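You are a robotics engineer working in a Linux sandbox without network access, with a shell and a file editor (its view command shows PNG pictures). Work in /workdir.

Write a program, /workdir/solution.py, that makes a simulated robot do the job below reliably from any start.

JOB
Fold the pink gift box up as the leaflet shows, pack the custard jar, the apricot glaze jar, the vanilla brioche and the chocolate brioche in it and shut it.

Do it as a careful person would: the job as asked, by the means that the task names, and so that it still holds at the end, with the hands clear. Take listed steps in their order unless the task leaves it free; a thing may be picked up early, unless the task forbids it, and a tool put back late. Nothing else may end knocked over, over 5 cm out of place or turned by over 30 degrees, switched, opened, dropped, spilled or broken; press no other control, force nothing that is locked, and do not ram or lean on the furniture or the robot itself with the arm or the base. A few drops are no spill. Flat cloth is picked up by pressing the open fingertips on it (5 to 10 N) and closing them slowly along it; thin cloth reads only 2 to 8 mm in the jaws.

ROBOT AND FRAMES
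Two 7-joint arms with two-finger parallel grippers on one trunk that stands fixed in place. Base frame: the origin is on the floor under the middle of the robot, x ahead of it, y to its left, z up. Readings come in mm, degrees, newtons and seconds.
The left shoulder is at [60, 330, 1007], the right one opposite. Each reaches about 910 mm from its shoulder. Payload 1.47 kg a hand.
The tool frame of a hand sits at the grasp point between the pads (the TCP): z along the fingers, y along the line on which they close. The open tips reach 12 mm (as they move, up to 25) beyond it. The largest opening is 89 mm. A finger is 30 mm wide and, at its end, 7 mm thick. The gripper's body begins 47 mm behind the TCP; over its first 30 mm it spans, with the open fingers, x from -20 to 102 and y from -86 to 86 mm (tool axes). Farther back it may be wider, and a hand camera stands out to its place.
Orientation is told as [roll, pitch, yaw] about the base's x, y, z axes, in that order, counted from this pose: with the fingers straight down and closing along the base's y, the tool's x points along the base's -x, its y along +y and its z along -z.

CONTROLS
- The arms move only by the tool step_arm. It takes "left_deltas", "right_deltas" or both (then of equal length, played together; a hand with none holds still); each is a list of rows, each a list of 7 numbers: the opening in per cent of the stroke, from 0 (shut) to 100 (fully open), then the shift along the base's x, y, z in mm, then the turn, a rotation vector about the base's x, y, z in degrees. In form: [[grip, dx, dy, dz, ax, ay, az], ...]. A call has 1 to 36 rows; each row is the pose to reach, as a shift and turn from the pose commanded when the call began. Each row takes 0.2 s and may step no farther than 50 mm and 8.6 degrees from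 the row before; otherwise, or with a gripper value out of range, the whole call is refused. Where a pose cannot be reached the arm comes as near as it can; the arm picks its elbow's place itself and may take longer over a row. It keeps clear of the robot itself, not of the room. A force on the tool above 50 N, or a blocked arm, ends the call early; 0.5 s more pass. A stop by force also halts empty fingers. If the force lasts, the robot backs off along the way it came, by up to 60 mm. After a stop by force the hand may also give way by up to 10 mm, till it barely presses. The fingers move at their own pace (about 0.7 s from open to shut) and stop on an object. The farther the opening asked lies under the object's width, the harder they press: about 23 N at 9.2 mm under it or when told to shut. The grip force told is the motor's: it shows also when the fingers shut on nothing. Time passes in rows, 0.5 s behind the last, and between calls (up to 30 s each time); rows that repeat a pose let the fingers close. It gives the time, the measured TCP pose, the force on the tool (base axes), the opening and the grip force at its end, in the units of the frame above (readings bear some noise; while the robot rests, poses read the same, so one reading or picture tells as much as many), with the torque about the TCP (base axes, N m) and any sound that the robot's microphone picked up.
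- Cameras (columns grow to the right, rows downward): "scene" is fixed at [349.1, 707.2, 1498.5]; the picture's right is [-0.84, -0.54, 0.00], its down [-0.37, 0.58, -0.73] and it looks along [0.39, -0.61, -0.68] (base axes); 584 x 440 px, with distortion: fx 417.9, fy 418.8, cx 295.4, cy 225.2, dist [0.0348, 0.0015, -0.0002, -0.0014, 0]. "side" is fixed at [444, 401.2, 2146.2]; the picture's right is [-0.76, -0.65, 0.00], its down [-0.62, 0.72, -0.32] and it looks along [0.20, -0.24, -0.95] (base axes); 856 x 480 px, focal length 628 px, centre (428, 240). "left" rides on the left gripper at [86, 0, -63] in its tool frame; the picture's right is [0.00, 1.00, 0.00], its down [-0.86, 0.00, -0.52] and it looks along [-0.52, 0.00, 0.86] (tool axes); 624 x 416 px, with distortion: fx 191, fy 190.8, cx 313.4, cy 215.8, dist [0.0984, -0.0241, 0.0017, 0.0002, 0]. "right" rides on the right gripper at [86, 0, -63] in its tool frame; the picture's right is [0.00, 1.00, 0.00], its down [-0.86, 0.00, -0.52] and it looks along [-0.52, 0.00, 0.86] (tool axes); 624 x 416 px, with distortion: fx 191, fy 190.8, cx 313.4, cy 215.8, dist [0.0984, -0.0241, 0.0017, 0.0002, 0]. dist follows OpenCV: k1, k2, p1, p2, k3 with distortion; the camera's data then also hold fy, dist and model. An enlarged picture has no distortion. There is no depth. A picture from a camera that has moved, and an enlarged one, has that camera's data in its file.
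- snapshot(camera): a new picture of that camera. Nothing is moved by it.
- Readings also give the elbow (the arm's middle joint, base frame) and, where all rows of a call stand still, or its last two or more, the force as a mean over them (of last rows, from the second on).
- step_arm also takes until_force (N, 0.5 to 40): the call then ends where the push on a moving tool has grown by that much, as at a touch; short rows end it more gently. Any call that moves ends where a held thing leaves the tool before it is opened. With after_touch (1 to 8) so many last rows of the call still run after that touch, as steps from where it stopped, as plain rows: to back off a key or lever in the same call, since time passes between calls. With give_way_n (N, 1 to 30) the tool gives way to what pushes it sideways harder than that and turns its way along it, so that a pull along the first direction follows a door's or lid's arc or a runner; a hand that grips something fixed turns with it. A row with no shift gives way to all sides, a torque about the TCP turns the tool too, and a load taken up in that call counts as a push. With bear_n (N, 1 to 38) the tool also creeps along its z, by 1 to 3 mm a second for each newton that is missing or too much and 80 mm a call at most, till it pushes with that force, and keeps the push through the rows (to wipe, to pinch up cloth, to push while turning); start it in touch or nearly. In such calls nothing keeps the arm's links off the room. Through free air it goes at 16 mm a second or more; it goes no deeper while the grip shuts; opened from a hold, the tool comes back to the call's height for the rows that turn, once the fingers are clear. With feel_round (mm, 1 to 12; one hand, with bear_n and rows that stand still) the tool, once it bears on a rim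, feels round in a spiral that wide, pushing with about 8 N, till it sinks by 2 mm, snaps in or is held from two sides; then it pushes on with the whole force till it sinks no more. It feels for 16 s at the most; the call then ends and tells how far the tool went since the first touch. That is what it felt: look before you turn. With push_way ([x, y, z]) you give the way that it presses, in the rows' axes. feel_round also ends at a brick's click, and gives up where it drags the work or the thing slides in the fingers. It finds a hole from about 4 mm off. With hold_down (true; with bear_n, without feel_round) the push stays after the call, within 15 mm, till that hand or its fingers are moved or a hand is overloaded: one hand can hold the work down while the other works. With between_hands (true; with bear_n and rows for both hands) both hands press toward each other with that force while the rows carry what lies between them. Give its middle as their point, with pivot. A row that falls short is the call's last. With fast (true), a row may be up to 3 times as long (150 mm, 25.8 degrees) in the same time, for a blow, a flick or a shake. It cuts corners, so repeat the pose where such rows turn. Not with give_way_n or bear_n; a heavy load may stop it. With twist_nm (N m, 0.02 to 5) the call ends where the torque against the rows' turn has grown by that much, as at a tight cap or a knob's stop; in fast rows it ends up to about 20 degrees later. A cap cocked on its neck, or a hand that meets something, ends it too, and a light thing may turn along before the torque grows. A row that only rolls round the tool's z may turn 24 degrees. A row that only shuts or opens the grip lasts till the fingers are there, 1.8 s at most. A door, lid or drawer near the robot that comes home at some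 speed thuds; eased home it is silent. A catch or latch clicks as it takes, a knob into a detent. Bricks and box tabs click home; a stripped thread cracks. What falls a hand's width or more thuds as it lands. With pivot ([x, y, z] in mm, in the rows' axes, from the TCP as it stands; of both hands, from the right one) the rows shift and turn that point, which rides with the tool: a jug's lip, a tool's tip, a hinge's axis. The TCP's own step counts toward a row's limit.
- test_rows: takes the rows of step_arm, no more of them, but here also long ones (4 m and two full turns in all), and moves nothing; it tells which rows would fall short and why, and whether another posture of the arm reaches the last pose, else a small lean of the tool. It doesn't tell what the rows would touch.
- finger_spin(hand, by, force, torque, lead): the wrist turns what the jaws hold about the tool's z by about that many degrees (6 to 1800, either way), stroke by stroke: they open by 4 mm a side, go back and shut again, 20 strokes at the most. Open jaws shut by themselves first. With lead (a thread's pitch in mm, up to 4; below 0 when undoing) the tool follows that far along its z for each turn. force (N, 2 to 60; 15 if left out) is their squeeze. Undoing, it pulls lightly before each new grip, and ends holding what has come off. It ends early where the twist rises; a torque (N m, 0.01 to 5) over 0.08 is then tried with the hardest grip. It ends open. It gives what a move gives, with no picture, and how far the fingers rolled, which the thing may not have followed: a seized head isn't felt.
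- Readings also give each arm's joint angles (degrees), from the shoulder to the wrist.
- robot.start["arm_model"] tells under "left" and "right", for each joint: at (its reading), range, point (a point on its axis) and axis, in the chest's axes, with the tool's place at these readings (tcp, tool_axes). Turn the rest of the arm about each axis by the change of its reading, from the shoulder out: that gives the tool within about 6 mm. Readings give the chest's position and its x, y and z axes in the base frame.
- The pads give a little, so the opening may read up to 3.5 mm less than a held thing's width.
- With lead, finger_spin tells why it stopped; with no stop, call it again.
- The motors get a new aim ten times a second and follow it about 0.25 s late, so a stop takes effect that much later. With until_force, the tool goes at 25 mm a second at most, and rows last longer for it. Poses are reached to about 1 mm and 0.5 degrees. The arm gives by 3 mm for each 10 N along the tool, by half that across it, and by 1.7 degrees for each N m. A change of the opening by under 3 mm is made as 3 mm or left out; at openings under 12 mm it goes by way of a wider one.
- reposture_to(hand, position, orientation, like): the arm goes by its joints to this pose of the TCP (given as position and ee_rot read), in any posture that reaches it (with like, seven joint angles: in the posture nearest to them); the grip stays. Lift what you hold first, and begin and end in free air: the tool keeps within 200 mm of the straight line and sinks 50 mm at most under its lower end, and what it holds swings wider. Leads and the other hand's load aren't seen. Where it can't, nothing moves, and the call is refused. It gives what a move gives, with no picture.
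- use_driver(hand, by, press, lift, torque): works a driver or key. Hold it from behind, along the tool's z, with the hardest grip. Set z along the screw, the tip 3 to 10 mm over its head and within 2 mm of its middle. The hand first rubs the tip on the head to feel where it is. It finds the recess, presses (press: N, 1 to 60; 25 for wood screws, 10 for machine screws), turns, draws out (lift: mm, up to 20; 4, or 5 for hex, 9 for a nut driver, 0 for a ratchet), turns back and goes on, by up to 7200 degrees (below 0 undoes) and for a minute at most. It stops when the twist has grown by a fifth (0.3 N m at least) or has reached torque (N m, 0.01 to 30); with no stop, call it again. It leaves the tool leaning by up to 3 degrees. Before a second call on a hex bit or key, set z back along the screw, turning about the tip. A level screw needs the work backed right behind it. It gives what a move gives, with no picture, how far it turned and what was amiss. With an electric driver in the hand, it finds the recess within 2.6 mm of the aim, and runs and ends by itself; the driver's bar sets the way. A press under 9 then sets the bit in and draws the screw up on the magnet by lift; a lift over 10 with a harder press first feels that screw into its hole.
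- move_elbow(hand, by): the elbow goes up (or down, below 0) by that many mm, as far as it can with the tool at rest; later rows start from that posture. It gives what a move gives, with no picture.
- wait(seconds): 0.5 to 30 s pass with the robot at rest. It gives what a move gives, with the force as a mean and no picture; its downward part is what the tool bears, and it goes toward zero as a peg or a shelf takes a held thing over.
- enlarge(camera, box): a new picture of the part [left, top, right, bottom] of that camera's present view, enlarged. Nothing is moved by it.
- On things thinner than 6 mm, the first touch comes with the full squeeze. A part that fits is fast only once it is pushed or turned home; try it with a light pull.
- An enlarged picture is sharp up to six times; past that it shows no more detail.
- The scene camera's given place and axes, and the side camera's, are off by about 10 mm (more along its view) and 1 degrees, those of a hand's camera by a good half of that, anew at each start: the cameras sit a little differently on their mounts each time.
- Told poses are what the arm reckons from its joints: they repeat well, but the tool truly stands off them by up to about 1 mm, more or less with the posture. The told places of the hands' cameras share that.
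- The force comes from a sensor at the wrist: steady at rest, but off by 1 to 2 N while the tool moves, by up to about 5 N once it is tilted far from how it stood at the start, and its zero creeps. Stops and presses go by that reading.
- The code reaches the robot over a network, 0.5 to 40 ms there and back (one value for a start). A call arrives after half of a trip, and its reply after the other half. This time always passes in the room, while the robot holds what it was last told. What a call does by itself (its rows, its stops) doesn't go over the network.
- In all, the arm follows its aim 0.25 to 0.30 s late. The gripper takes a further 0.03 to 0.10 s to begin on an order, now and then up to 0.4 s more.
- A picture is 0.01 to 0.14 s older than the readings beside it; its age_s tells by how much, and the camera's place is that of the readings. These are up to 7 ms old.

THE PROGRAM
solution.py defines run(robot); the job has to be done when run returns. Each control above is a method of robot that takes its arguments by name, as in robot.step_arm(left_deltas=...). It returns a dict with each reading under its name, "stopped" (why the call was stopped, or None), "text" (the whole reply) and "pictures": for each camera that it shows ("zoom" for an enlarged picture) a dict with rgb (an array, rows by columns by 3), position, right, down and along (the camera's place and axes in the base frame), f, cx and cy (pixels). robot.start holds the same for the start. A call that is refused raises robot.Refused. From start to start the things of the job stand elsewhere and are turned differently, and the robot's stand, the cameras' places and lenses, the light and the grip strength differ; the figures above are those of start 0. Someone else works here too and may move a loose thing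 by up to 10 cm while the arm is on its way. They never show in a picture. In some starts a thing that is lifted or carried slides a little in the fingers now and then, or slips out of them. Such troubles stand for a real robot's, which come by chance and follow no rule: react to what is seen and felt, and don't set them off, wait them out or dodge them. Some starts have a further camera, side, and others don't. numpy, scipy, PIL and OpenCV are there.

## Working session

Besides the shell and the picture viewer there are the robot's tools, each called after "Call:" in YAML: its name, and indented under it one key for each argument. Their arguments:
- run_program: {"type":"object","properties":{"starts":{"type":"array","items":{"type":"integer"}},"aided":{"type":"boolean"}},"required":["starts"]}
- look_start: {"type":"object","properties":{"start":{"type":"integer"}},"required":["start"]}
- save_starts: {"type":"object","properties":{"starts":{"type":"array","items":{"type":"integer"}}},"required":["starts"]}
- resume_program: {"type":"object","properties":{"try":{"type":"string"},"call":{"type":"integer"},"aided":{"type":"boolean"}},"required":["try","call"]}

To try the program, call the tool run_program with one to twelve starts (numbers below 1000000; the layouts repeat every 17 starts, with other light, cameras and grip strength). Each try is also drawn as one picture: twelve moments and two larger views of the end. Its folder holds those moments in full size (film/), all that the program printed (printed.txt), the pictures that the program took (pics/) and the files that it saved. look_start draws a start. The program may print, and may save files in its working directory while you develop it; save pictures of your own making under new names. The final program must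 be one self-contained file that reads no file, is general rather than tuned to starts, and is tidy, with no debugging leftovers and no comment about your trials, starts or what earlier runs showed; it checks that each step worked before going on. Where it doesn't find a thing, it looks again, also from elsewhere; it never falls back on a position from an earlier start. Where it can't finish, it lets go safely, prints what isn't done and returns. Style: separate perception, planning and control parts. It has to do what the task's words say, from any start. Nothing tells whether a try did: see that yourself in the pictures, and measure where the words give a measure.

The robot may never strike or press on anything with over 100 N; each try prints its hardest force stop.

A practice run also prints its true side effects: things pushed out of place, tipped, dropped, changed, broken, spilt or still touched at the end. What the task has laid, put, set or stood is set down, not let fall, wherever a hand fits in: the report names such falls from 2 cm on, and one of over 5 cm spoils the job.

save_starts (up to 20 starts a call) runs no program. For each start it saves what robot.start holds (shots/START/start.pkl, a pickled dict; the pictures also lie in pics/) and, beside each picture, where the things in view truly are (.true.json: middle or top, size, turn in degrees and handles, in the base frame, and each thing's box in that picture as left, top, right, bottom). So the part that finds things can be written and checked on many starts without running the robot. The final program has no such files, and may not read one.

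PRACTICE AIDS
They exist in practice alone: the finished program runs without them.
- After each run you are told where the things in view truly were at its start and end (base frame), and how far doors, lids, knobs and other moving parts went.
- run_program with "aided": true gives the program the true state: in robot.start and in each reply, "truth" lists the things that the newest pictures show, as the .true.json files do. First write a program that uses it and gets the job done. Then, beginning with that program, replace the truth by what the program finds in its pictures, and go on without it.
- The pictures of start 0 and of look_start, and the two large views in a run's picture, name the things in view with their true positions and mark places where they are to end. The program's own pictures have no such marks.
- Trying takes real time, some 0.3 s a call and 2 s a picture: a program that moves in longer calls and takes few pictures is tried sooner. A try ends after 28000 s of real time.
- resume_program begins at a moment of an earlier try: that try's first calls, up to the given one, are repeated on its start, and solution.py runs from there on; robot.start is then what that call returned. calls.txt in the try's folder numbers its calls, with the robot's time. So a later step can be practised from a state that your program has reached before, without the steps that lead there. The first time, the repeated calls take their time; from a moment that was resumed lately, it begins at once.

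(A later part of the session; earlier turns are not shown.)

```bash
cd /workdir; cat parts/4_planning.py parts/5_control.py
```

```text
# ======================================================================================
# Planning: the shape of a hand, and its poses in the box's frame
# ======================================================================================

def hand_balls(pose):
    """Balls (x, y, z, radius) that cover a hand and its wrist."""
    half, tip = pose.w / 2, tip_length(pose.w)
    balls = [(0, 0, -68, 24), (-41, 0, -93, 24), (0, 0, -145, 46), (0, 0, -195, 46), (0, 0, -247, 52),
             (90, 0, -71, 28), (58, 0, -96, 14)]
    for k in (1, -1):
        balls += [(0, k * (half + 4), tip - 10, 14), (0, k * (half + 6), tip - 32, 17),
                  (0, k * (half + 19), tip - 56, 19), (0, k * 30, -68, 24), (0, k * 21, -105, 33)]
    balls = np.array(balls, float)
    return np.column_stack([balls[:, :3] @ pose.R.T + pose.p, balls[:, 3]])


def hand(tip, z, x, opening=0.0):
    """The pose that has the middle between the fingertips at tip."""
    R = axes(z, x)
    return Pose(np.asarray(tip, float) - R[:, 2] * tip_length(opening), R, opening)


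def nearest_spot(points, direction):
    """Of a fingertip's corners, where it first meets a surface when moved along direction."""
    ahead = points @ direction
    weight = np.exp((ahead - ahead.max()) / 3)
    spot = weight @ points / weight.sum()
    return spot + direction * (ahead.max() - spot @ direction)


SHUT_TIPS = np.array([(kx * x, ky * y, z) for x, y, z in ((12, 6, 0), (16, 6, -4), (8, 11, -5))
                      for kx in (1, -1) for ky in (1, -1)], float)


def against(point, direction, z, x):
    """The pose in which the shut fingertips touch a surface at point, pushing along direction."""
    return hand(np.asarray(point, float) - nearest_spot(SHUT_TIPS @ axes(z, x).T, unit(direction)), z, x)


def from_side(s, tilt, ahead=0.0):
    """Tool z and x for leaning in from side s and a little toward the lid, the camera toward the lid."""
    z = lean(-s * (90 - ahead), tilt)
    return z, s * np.cross(UP, z)


def camera_ahead(azimuth, distance, height=280, tilt=40):
    """A hand that looks at the box along azimuth, leaning that way with its camera on top."""
    way = vec(cos(azimuth), sin(azimuth), 0)
    return Pose(height * UP - distance * way, axes(lean(azimuth, tilt), way), 80)


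def camera_behind(azimuth, distance, height=290, tilt=8):
    """A hand that looks at the box along azimuth, past its own open fingers."""
    way = vec(cos(azimuth), sin(azimuth), 0)
    return Pose(height * UP - distance * way, axes(lean(azimuth, tilt), -way), 88)


def camera_beside(azimuth, distance, spin):
    """A hand that has the box to one side in its picture."""
    pose = camera_ahead(azimuth, distance, 270, 28)
    return pose.turned(pose.R[:, 2], spin, pose.p)


LOOK = {LEFT: camera_behind(-60, 140), RIGHT: camera_ahead(55, 170)}
SURVEY = [{LEFT: camera_ahead(-60, 180), RIGHT: camera_beside(55, 150, 85)},
          {LEFT: camera_beside(-70, 150, -85), RIGHT: camera_beside(55, 190, -85)},
          {LEFT: camera_behind(-60, 160), RIGHT: camera_ahead(55, 190)}]


def drag_pose(s, frame, z):
    """In the base frame: shut fingertips on the flat side panel of a blank that lies at frame."""
    v, azimuth, tilt = (205, 0, 15) if s == LEFT else (-130, 45, 30)
    return against(frame.point((5, v, z)), -UP, lean(azimuth, tilt), (cos(azimuth), sin(azimuth), 0))


def probe_pose(z):
    return hand((0, 40, z), -UP, (1, 0, 0))


def seesaw_pose(edge, angle, above=0.0):
    """Shut fingertips on the front panel where it overhangs the table's edge (at u = edge)."""
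    lever = edge + 116
    tip = (edge - lever * cos(angle) - CARD * sin(angle) - 6, -35, CARD * cos(angle) - lever * sin(angle) + above)
    return hand(tip, -UP, (0, 1, 0))


def hold_from_front(z):
    """Shut fingertips on the bottom, low enough for the lid to swing over them."""
    return hand((-28, -5, z + 4.7), lean(25, 52), (-sin(25), cos(25), 0))


def hold_from_left(u, z):
    return against((u, 88, z), -UP, lean(-80, 48), (1, 0, 0))


# angle of the back wall, elevation and azimuth of the hand, v and radius of its fingertips
BACK_PUSH = [(20, 22, -8, 112, 135), (40, 22, 0, 116, 133), (60, 22, 10, 120, 133), (90, 30, 18, 120, 135),
             (105, 50, 38, 116, 135), (118, 70, 60, 85, 110), (128, 82, 80, 65, 62), (140, 90, 80, 60, 58)]


def back_push(angle):
    """Fingertips under the left wing at first, and on the back wall at last."""
    elevation, azimuth, v, radius = lookup(BACK_PUSH, angle)
    along, normal = vec(cos(angle), 0, sin(angle)), vec(-sin(angle), 0, cos(angle))
    back = vec(cos(elevation) * sin(azimuth), cos(elevation) * cos(azimuth), sin(elevation))
    return against(vec(64, v, MID) + along * radius - normal * MID, normal, -back, (0, -1, 1))


def front_push(angle):
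    """Fingertips under the front panel, steep at first to keep the wrist off the robot's own stand."""
    along, normal = vec(-cos(angle), 0, sin(angle)), vec(sin(angle), 0, cos(angle))
    tilt, radius = lookup([(0, 46, 59), (60, 55, 55)], angle)
    z = lean(35, tilt)
    return against(vec(-64, 25, MID) + along * radius - normal * MID, normal, z, np.cross(z, (0, 1, 0)))


def front_pinch(s, angle, opening=0.0, height=38):
    """The jaws of hand s round the front wall, which stands at angle."""
    up, side = vec(-cos(angle), 0, sin(angle)), vec(0, s, 0)
    z, x = -up * cos(35) - side * sin(35), up * sin(35) - side * cos(35)
    return hand(vec(-64, 45 * s, MID) + up * height, z, x).opened(opening)


def ear_push(s, end, wall, angle):
    """Fingertips behind the ear on side s of the back (end 1) or front (-1) wall, which rests at wall.

    The back wall, which no hand holds, gives way up to about upright while its ear is pushed toward the front.
    """
    ahead = 15
    if end > 0:
        wall, ahead = lookup([(-5, wall, 0), (15, 91, 0), (45, 91, 7), (85, 91, 7), (110, 86, 2), (140, wall, 0)], angle)
    inward, side = vec(-end * sin(wall), 0, cos(wall)), vec(0, s, 0)
    along, normal = side * cos(angle) + inward * sin(angle), inward * cos(angle) - side * sin(angle)
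    hinge = vec(end * (64 + 32 * cos(wall)), 100 * s, MID + 32 * sin(wall))
    return against(hinge + 42 * along - MID * normal, normal, *from_side(s, 59, ahead))


def ear_press(z, opening):
    """Open jaws, one on the top of each left ear."""
    return hand((-3, 103, z), -UP, (0, 1, 0), opening)


def wall_pinch(u, z, opening=0.0):
    """The left hand's jaws round the finished left wall."""
    return hand((u, 99.5, z), lean(0, 32), (1, 0, 0)).opened(opening)


def ears_pinch(z, opening=0.0):
    """The right hand's jaws round both right ears, upright enough to leave room for the left hand."""
    return hand((3, -100, z), lean(0, 12), (-1, 0, 0)).opened(opening)


FINGER_END = np.array([(k * x, y, z) for x, y, z in ((12, 0, -1), (16, 0, -4), (12, -6, 0), (16, -6, -4), (8, -11, -5))
                       for k in (1, -1)], float)


def flap_pose(s, point, normal, tilt, opening, forward):
    """The inner fingertip on the side flap at point (outward of its hinge, height); normal faces the finger."""
    back = vec(-sin(forward), s * cos(forward) * sin(tilt), cos(forward) * cos(tilt))
    across, R = vec(0, s * cos(tilt), -sin(tilt)), axes(-back, (1, 0, 0))
    spot = nearest_spot(FINGER_END @ np.array([R[:, 0], across, R[:, 2]]), -vec(0, s * normal[0], normal[1]))
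    tip = vec(-5, s * (103 + point[0]), point[1]) - spot * (0, 1, 1) + across * opening / 2
    return hand(tip, -back, (1, 0, 0), opening)


def flap_lift(s, angle):
    normal = vec(sin(angle), -cos(angle))
    point = np.interp(angle, [10, 90], [127, 120]) * vec(cos(angle), sin(angle)) + MID * normal + (0, MID)
    return flap_pose(s, point, normal, np.interp(angle, [10, 50], [53, 62]), 0, np.interp(angle, [10, 80], [10, 30]))


# angle of the inner wall, tilt and opening of the hand, radius of the inner fingertip and its lift
FLAP_ROLL = [(0, 62, 0, 45, 0), (15, 62, 35, 45, 0), (30, 60, 58, 45, 0), (60, 42, 60, 45, 0), (90, 20, 55, 45, 0),
             (120, 0, 50, 47, 0), (145, -15, 44, 48, 0), (160, -15, 33.5, 48, 0), (170, -15, 26, 48, 3),
             (180, -15, 18, 48, 6)]


def flap_roll(s, angle):
    """One finger rolls the inner wall over the ears while the other keeps the outer wall upright."""
    tilt, opening, radius, lift = lookup(FLAP_ROLL, angle)
    normal = vec(cos(angle), sin(angle))
    point = vec(-7 * sin(angle / 2) - radius * sin(angle), 73 + 7 * cos(angle / 2) + radius * cos(angle) + lift)
    return flap_pose(s, point + MID * normal, normal, tilt, opening, 28)


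def seat_pose(s, z):
    return against((0, 97.5 * s, z), -UP, lean(0, 35), (1, 0, 0))


def grasp_pose(foot, azimuth, tilt, opening):
    """The pads on either side of an item that stands at foot."""
    R = axes(lean(azimuth, tilt), (cos(azimuth), sin(azimuth), 0))
    return Pose(np.asarray(foot, float) + 27 * UP - R[:, 2] * (tip_length(50) - 10), R, opening)


def lid_frame(panel, lid, angle=0.0):
    """Rotation and shift of the lid, or of a flap of it folded by angle, on the finished box."""
    return panel_frames({"back": 89.5, panel: angle, "lid": lid})[panel]


def panel_pinch(frame, spot, back, camera, opening):
    R, t = frame
    return hand(R @ vec(*spot, MID) + t, -R @ vec(*back, 0), R @ vec(*camera, 0)).opened(opening)


def tuck_pinch(lid, angle, opening=0.0):
    """The right hand's jaws round the tuck flap's right corner."""
    return panel_pinch(lid_frame("tuck", lid, angle), (294, -58), (cos(50), -sin(50)), (-sin(50), -cos(50)), opening)


def wing_pinch(s, lid, angle, opening=0.0):
    return panel_pinch(lid_frame(("wing", s), lid, angle), (212, 134 * s), (sin(58), s * cos(58)),
                       (cos(58), -s * sin(58)), opening)


PAD_END = np.array([(k * x, y, z) for x, y, z in ((12, 0, -1), (16, 0, -4), (12, 6, 0), (16, 6, -4))
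                    for k in (1, -1)], float)


def lid_corner(s, lid, opening=50, gap=0.0, out=0.0):
    """One finger gap behind the lid, the other on the wing, which it folds in as out goes to nought."""
    R, t = lid_frame("lid", lid)
    follow = lid_frame("lid", -8 + 0.4 * (lid + 8))[0]
    tool = axes(-follow @ vec(cos(25), s * sin(25), 0), follow @ vec(-sin(25), s * cos(25), -1))
    pad = (PAD_END + (0, opening / 2, 0)) * (1, -np.sign(tool[1, 1] * s), 1) @ tool.T
    spot = R @ vec(134 + np.interp(lid, [0, 55], [104, 84]), s * (56.5 + out), -gap) + t
    return hand(spot - pad[np.argmax(pad @ R[:, 2])], tool[:, 2], tool[:, 0], opening)


def tuck_push(lid, angle, radius):
    R, t = lid_frame("tuck", lid, angle)
    z = lean(40, 58)
    return against(R @ vec(258 + radius, -30, 0) + t, R[:, 2], z, np.cross(z, (0, 1, 0)))


def lid_press(lid, deeper=0.0):
    R, t = lid_frame("lid", lid)
    return against(R @ vec(242, -25, deeper) + t, R[:, 2], *from_side(RIGHT, 35, 30))


# ======================================================================================
# Planning: where to work, and in which posture of the arm
# ======================================================================================

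def board_gap(board, points):
    """How far each point lies outside the board, seen from above."""
    outline = board.astype(np.float32)
    return np.array([-cv2.pointPolygonTest(outline, (float(p[0]), float(p[1])), True) for p in points])


def clear_of_board(board, box, poses=(), margin=12):
    """Whether the box's low parts, and hands in these poses, keep off the board and the things on it."""
    top = box["z"] + BOARD_HEIGHT + ITEM_HEIGHT + 8
    points = outline_points(box.frames(), box.frame.o + 1000 * UP)[0]
    balls = np.vstack([np.column_stack([points[::2], np.full(len(points[::2]), margin)])]
                      + [hand_balls(box.frame.pose(q)) - (0, 0, 0, 8) for q in poses])
    balls = balls[balls[:, 2] - balls[:, 3] < top]
    return (board_gap(board, balls) > balls[:, 3]).all()


def working_spot(table, board, box, inward, poses=(), margin=12):
    """The place, inward of the table's edge and square to it, as near the right arm as the board allows."""
    for y in np.arange(120, 450, 5.0):
        spot = Frame(*table.point((inward, y, 0)), table.yaw)
        if all(clear_of_board(board, box.at(Frame(*(spot.o + (0, more, 0)), spot.yaw)), poses, margin)
               for more in (0, 40, 80)):
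            return spot
    raise Trouble("there is no room beside the board")


def slide_path(board, box, goal):
    """Frames along which the box can slide to goal without meeting the board."""
    start, end = (vec(f.o[0], f.o[1], f.yaw) for f in (box.frame, goal))
    end[2] = start[2] + wrap(end[2] - start[2])
    for detour in (0, 30, 60, 90, 130):
        places = [start + t * (end - start) + (0, detour * np.sin(np.pi * t) ** 0.5, 0) for t in np.linspace(0.1, 1, 10)]
        path = [Frame(x, y, box["z"], yaw) for x, y, yaw in places]
        if all(clear_of_board(board, box.at(f), margin=6) for f in path[1:]):
            break
    return path


def grasp_azimuth(item, foot, shoulder, obstacles):
    """From where to take the item: as near the arm's own direction as these points leave room for."""
    plain = np.degrees(np.arctan2(*(foot - shoulder)[1::-1]))

    def cost(turn):
        pose = grasp_pose(foot, plain + turn, item.tilt, item.width + 22)
        balls = np.vstack([hand_balls(pose.shifted(up * UP)) for up in (0, 35, 70)])
        gaps = np.linalg.norm(balls[:, None, :3] - obstacles, axis=2) - balls[:, 3:]
        return abs(turn) / 12 + max(6 - gaps.min(), 0)

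    return plain + min(range(-80, 81, 10), key=cost)


def item_points(item, foot):
    turn = np.arange(0, 360, 20)
    rim = np.column_stack([cos(turn), sin(turn), 0 * turn]) * item.width / 2
    return np.vstack([foot + rim + z * UP for z in (15, 38)])


def box_points(box, step=12):
    """Points spread over all panels."""
    points = []
    for name, (R, t) in box.frames().items():
        outline = np.array(PANELS[name][3], np.float32)
        spans = (sweep(low, high, step) for low, high in zip(outline.min(axis=0), outline.max(axis=0)))
        points += [R @ vec(*p, MID) + t for p in itertools.product(*spans) if cv2.pointPolygonTest(outline, p, False) >= 0]
    return np.array(points)


class Arm:
    """The kinematics of one arm, from the robot's own model."""

    def __init__(self, model, chest, turn):
        self.at, self.range = np.array(model["at"], float), np.array(model["range"], float)
        self.points = np.array(model["point"]) @ turn.T + chest
        self.axes = np.array(model["axis"]) @ turn.T
        self.tcp, self.tool = turn @ model["tcp"] + chest, turn @ np.array(model["tool_axes"]).T
        self.shoulder = self.points[0]

    def forward(self, joints):
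        R, t, points, directions = np.eye(3), np.zeros(3), [], []
        for point, axis, angle in zip(self.points, self.axes, joints - self.at):
            points.append(R @ point + t)
            directions.append(R @ axis)
            turn = rot(axis, angle)
            R, t = R @ turn, R @ (point - turn @ point) + t
        return R @ self.tcp + t, R @ self.tool, np.array(points), np.array(directions)

    def solve(self, pose, joints):
        """Joint angles for the pose, near these and with the same third one, or None."""
        joints, free = np.array(joints, float), np.arange(7) != 2
        for _ in range(40):
            p, R, points, directions = self.forward(joints)
            miss = np.r_[pose.p - p, 200 * np.radians(to_rotvec(pose.R @ R.T))]
            if np.linalg.norm(miss) < 1:
                joints = wrap(joints)
                return joints if (abs(joints - self.range.mean(axis=1)) < np.ptp(self.range, axis=1) / 2 - 3).all() else None
            slope = np.vstack([np.cross(directions, p - points).T, 200 * directions.T]) * free
            step = np.degrees(slope.T @ np.linalg.solve(slope @ slope.T + 100 * np.eye(6), miss))
            joints += step * min(1, 25 / abs(step).max())
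        return None

    def postures(self, pose):
        """Postures that reach the pose, the plainest first: elbow up, wrist unturned."""
        reach = pose.backed(247).p - self.shoulder
        azimuth, found = np.degrees(np.arctan2(reach[1], reach[0])), []
        for swivel in (0, 30, -30, 60, -60):
            some = [self.solve(pose, (azimuth - swivel, 10, swivel, 100, roll, bend, 0))
                    for roll, bend in ((0, 70), (0, -40), (100, 50), (-100, 50))]
            for joints in sorted((j for j in some if j is not None), key=lambda j: abs(j[4])):
                if all(abs(joints - other).max() > 10 for other in found):
                    found.append(joints)
                    yield joints


# ======================================================================================
# Control: moving the arms and reading them
# ======================================================================================

STROKE = 88.9


class OutOfReach(Trouble):
    """An arm cannot take a pose."""


class Slipped(Trouble):
    """What the hand carried has left it."""


def trouble_of(reply):
    if not reply["stopped"]:
        return OutOfReach("a pose is out of reach")
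    return Slipped("a thing slipped") if "left the tool" in reply["stopped"] else Trouble(reply["stopped"])


class Rig:
    """The two arms and their cameras."""

    def __init__(self, robot):
        self.robot = robot
        self.readings = robot.start
        chest, turn = np.array(robot.start["chest position"]), np.array(robot.start["chest axes"]).T
        self.arm = {s: Arm(robot.start["arm_model"][NAME[s]], chest, turn) for s in SIDES}
        self.sent = {s: self.measured(s) for s in SIDES}
        self.aim = dict(self.sent)
        self.mounts = {camera: np.zeros(6) for camera in MOUNT_DOUBT}
        self.clicks = 0

    # ---- readings

    def note(self, reply):
        self.readings = reply
        self.clicks += sum(line.count("click") for line in reply["text"].split("\n") if "heard" in line)
        return reply

    def measured(self, s):
        turn = Rotation.from_euler("xyz", self.readings[NAME[s] + "_ee_rot"], degrees=True).as_matrix()
        return Pose(self.readings[NAME[s] + "_position"], turn @ TOOL_DOWN, self.readings[NAME[s] + "_opening"])

    def force(self, s):
        return np.array(self.readings[NAME[s] + "_wrist_force"], float)

    def arm_balls(self, s):
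        """Balls that cover an arm between its shoulder and its wrist."""
        pose, elbow = self.measured(s), np.array(self.readings[NAME[s] + "_elbow"], float)
        wrist = pose.backed(247).p
        chain = np.vstack([np.linspace(self.arm[s].shoulder, elbow, 6), np.linspace(elbow, wrist, 8)])
        return np.column_stack([chain, np.full(len(chain), 85.0)])

    def view(self, camera, picture):
        view = View(camera, picture, self.mounts[camera])
        for s in SIDES:
            if NAME[s] != camera:
                view.hide_balls(self.arm_balls(s))
                view.hide_balls(hand_balls(self.measured(s)) + (0, 0, 0, 8))
        return view

    def snapshot(self, camera):
        return self.view(camera, self.robot.snapshot(camera=camera)["pictures"][camera])

    def close_up(self, view, points):
        """A new, enlarged picture of these points by the camera of view, which has not moved."""
        pixels = view.project(points)
        low, high = np.maximum(pixels.min(axis=0) - 12, 0), np.minimum(pixels.max(axis=0) + 12, view.size)
        if (high - low).min() < 24:
            return view
        reply = self.robot.enlarge(camera=view.camera, box=[int(x) for x in (*low, *high)])
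        return self.view(view.camera, reply["pictures"]["zoom"])

    # ---- paths

    def swing_spin(self, s, pose):
        """The tool's lean and its spin, counted so that the camera never passes the arm's own shoulder."""
        z = pose.R[:, 2]
        axis = np.cross(-UP, z)
        swing = axis / max(np.linalg.norm(axis), 1e-9) * np.degrees(np.arctan2(np.linalg.norm(axis), -z[2]))
        rest = from_rotvec(-swing) @ pose.R @ TOOL_DOWN
        spin = np.degrees(np.arctan2(rest[1, 0], rest[0, 0]))
        reach = pose.backed(150).p - self.arm[s].shoulder
        azimuth = np.degrees(np.arctan2(reach[1], reach[0]))
        return vec(swing[0], swing[1], azimuth + s * ((s * (spin - azimuth)) % 360))

    def rows(self, starts, paths, mm, deg):
        """The hands' paths in step with each other, cut into rows of at most mm and deg."""
        rows, last = [], dict(starts)
        for i in range(max(len(path) for path in paths.values())):
            goal = {s: path[min(i, len(path) - 1)] for s, path in paths.items()}
            turn = {s: (self.swing_spin(s, last[s]), self.swing_spin(s, goal[s])) for s in paths}
            count = max(max(np.linalg.norm(goal[s].p - last[s].p) / mm,
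                            1.1 * np.linalg.norm(turn[s][1] - turn[s][0]) / deg) for s in paths)
            count = max(1, int(np.ceil(count - 1e-6)))
            for t in np.arange(1, count + 1) / count:
                row = {}
                for s in paths:
                    a, b, spin = turn[s][0] + t * (turn[s][1] - turn[s][0])
                    R = from_rotvec((a, b, 0)) @ rot(UP, spin) @ TOOL_DOWN
                    tip = (1 - t) * last[s].backed(-20).p + t * goal[s].backed(-20).p
                    row[s] = Pose(tip, R, goal[s].w).backed(20)
                rows.append(row)
            last = goal
        return rows

    def deltas(self, rows):
        """The rows as the robot takes them: from the last commanded pose, turns counted on past a half."""
        arguments = {}
        for s in rows[0]:
            lines, turn = [], np.zeros(3)
            for row in rows:
                short = to_rotvec(row[s].R @ self.sent[s].R.T)
                long = short * (1 - 360 / max(np.linalg.norm(short), 1e-6))
                turn = short if np.linalg.norm(short - turn) <= np.linalg.norm(long - turn) else long
                grip = np.clip(100 * row[s].w / STROKE, 0, 100)
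                lines.append([float(x) for x in (grip, *(row[s].p - self.sent[s].p), *turn)])
            arguments[NAME[s] + "_deltas"] = lines
        return arguments

    def one_call(self, rows):
        """How many of the rows fit into one call."""
        for i, row in enumerate(rows[:36]):
            if any(np.linalg.norm(to_rotvec(row[s].R @ self.sent[s].R.T)) > 160 for s in row):
                return max(i, 1)
        return min(len(rows), 36)

    def resume_from_measured(self):
        self.sent = {s: self.measured(s).opened(self.sent[s].w) for s in SIDES}

    # ---- moves

    def go(self, paths, frame=None, mm=40, deg=8, carrying=False):
        """Move the hands along their paths ({side: pose or poses}, in frame if one is given)."""
        paths = {s: path if isinstance(path, list) else [path] for s, path in paths.items()}
        paths = {s: [frame.pose(q) if frame else q for q in path] for s, path in paths.items()}
        rows = self.rows(self.sent, paths, mm, deg)
        while rows:
            count = self.one_call(rows)
            reply = self.note(self.robot.step_arm(**self.deltas(rows[:count])))
            self.sent.update(rows[count - 1])
            stopped = reply["stopped"] or ""
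            if not stopped and "out of reach" not in reply["text"]:
                self.aim.update(rows[count - 1])
                rows = rows[count:]
                continue
            done = re.search(r"row (\d+)", stopped or reply["text"])
            done = min(int(done.group(1)) if done else count, count)
            for s, pose in rows[done - 1].items():
                self.sent[s] = pose
            self.resume_from_measured()
            if carrying or "left the tool" not in stopped:
                self.aim = dict(self.sent)
                raise trouble_of(reply)
            rest = rows[min(done, len(rows) - 1):]
            rows = self.rows(self.sent, {s: [row.get(s, self.aim[s]) for row in rest] for s in SIDES}, mm + 1, deg + 0.5)

    def shift(self, s, by, mm=40):
        self.go({s: self.aim[s].shifted(by)}, mm=mm)

    def grip(self, openings):
        self.go({s: [self.aim[s].opened(w)] * 4 for s, w in openings.items()})

    def feel(self, s, by, force):
        """Move straight on until the push has grown by force.  Gives how far it went, or None if it met nothing."""
        start, way = self.sent[s], unit(by)
        rows = self.rows(self.sent, {s: [start.shifted(by)]}, max(2.0, np.linalg.norm(by) / 35), 8)
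        reply = self.note(self.robot.step_arm(**self.deltas(rows), until_force=force))
        stopped = reply["stopped"]
        gone = (self.measured(s).p - start.p) @ way
        self.aim[s] = self.sent[s] = start.shifted(way * gone if stopped else by)
        if stopped and "as much as was asked" not in stopped:
            self.resume_from_measured()
            self.aim = dict(self.sent)
            raise trouble_of(reply)
        return gone if stopped else None

    def wait(self, seconds):
        self.note(self.robot.wait(seconds=seconds))

    # ---- postures

    def joints(self, s):
        return np.array(self.readings[NAME[s] + "_joint angles"], float)

    def reposture(self, s, pose, joints):
        angles = Rotation.from_matrix(pose.R @ TOOL_DOWN).as_euler("xyz", degrees=True)
        try:
            reply = self.note(self.robot.reposture_to(hand=NAME[s], position=pose.p.tolist(),
                                                      orientation=angles.tolist(), like=joints.tolist()))
        except self.robot.Refused:
            return False
        self.aim[s] = self.sent[s] = Pose(pose.p, pose.R, self.sent[s].w)
        if reply["stopped"]:
            self.resume_from_measured()
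        return not reply["stopped"]

    def reaches(self, s, path):
        """Whether the arm can follow this path from where it is."""
        path = path[::len(path) // 20 + 1] + path[-1:]
        rows = self.rows(self.sent, {s: path}, 400, 50)
        return "fall short" not in self.robot.test_rows(**self.deltas(rows[:36]))["text"]

    def fly(self, poses, frame=None):
        """Bring the hands through free air to these poses, and the arms into their plain postures."""
        poses = {s: frame.pose(q) if frame else q for s, q in poses.items()}
        try:
            self.go(poses, mm=45)
        except OutOfReach:
            pass
        for s, pose in poses.items():
            for joints in itertools.islice(self.arm[s].postures(pose), 3):
                there = np.linalg.norm(self.sent[s].p - pose.p) < 1
                if there and abs(joints - self.joints(s)).max() < 25 or self.reposture(s, pose, joints):
                    break

    def prepare(self, s, path, frame):
        """Go to the path's first pose, in free air, and take a posture from which the rest is in reach."""
        first, *rest = [frame.pose(q) for q in path]
        try:
            self.go({s: first}, mm=45)
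            if self.reaches(s, rest):
                return
        except OutOfReach:
            pass
        for joints in self.arm[s].postures(first):
            if self.reposture(s, first, joints) and self.reaches(s, rest):
                self.go({s: first})
                return
        raise OutOfReach(f"the {NAME[s]} arm cannot follow its path")
```

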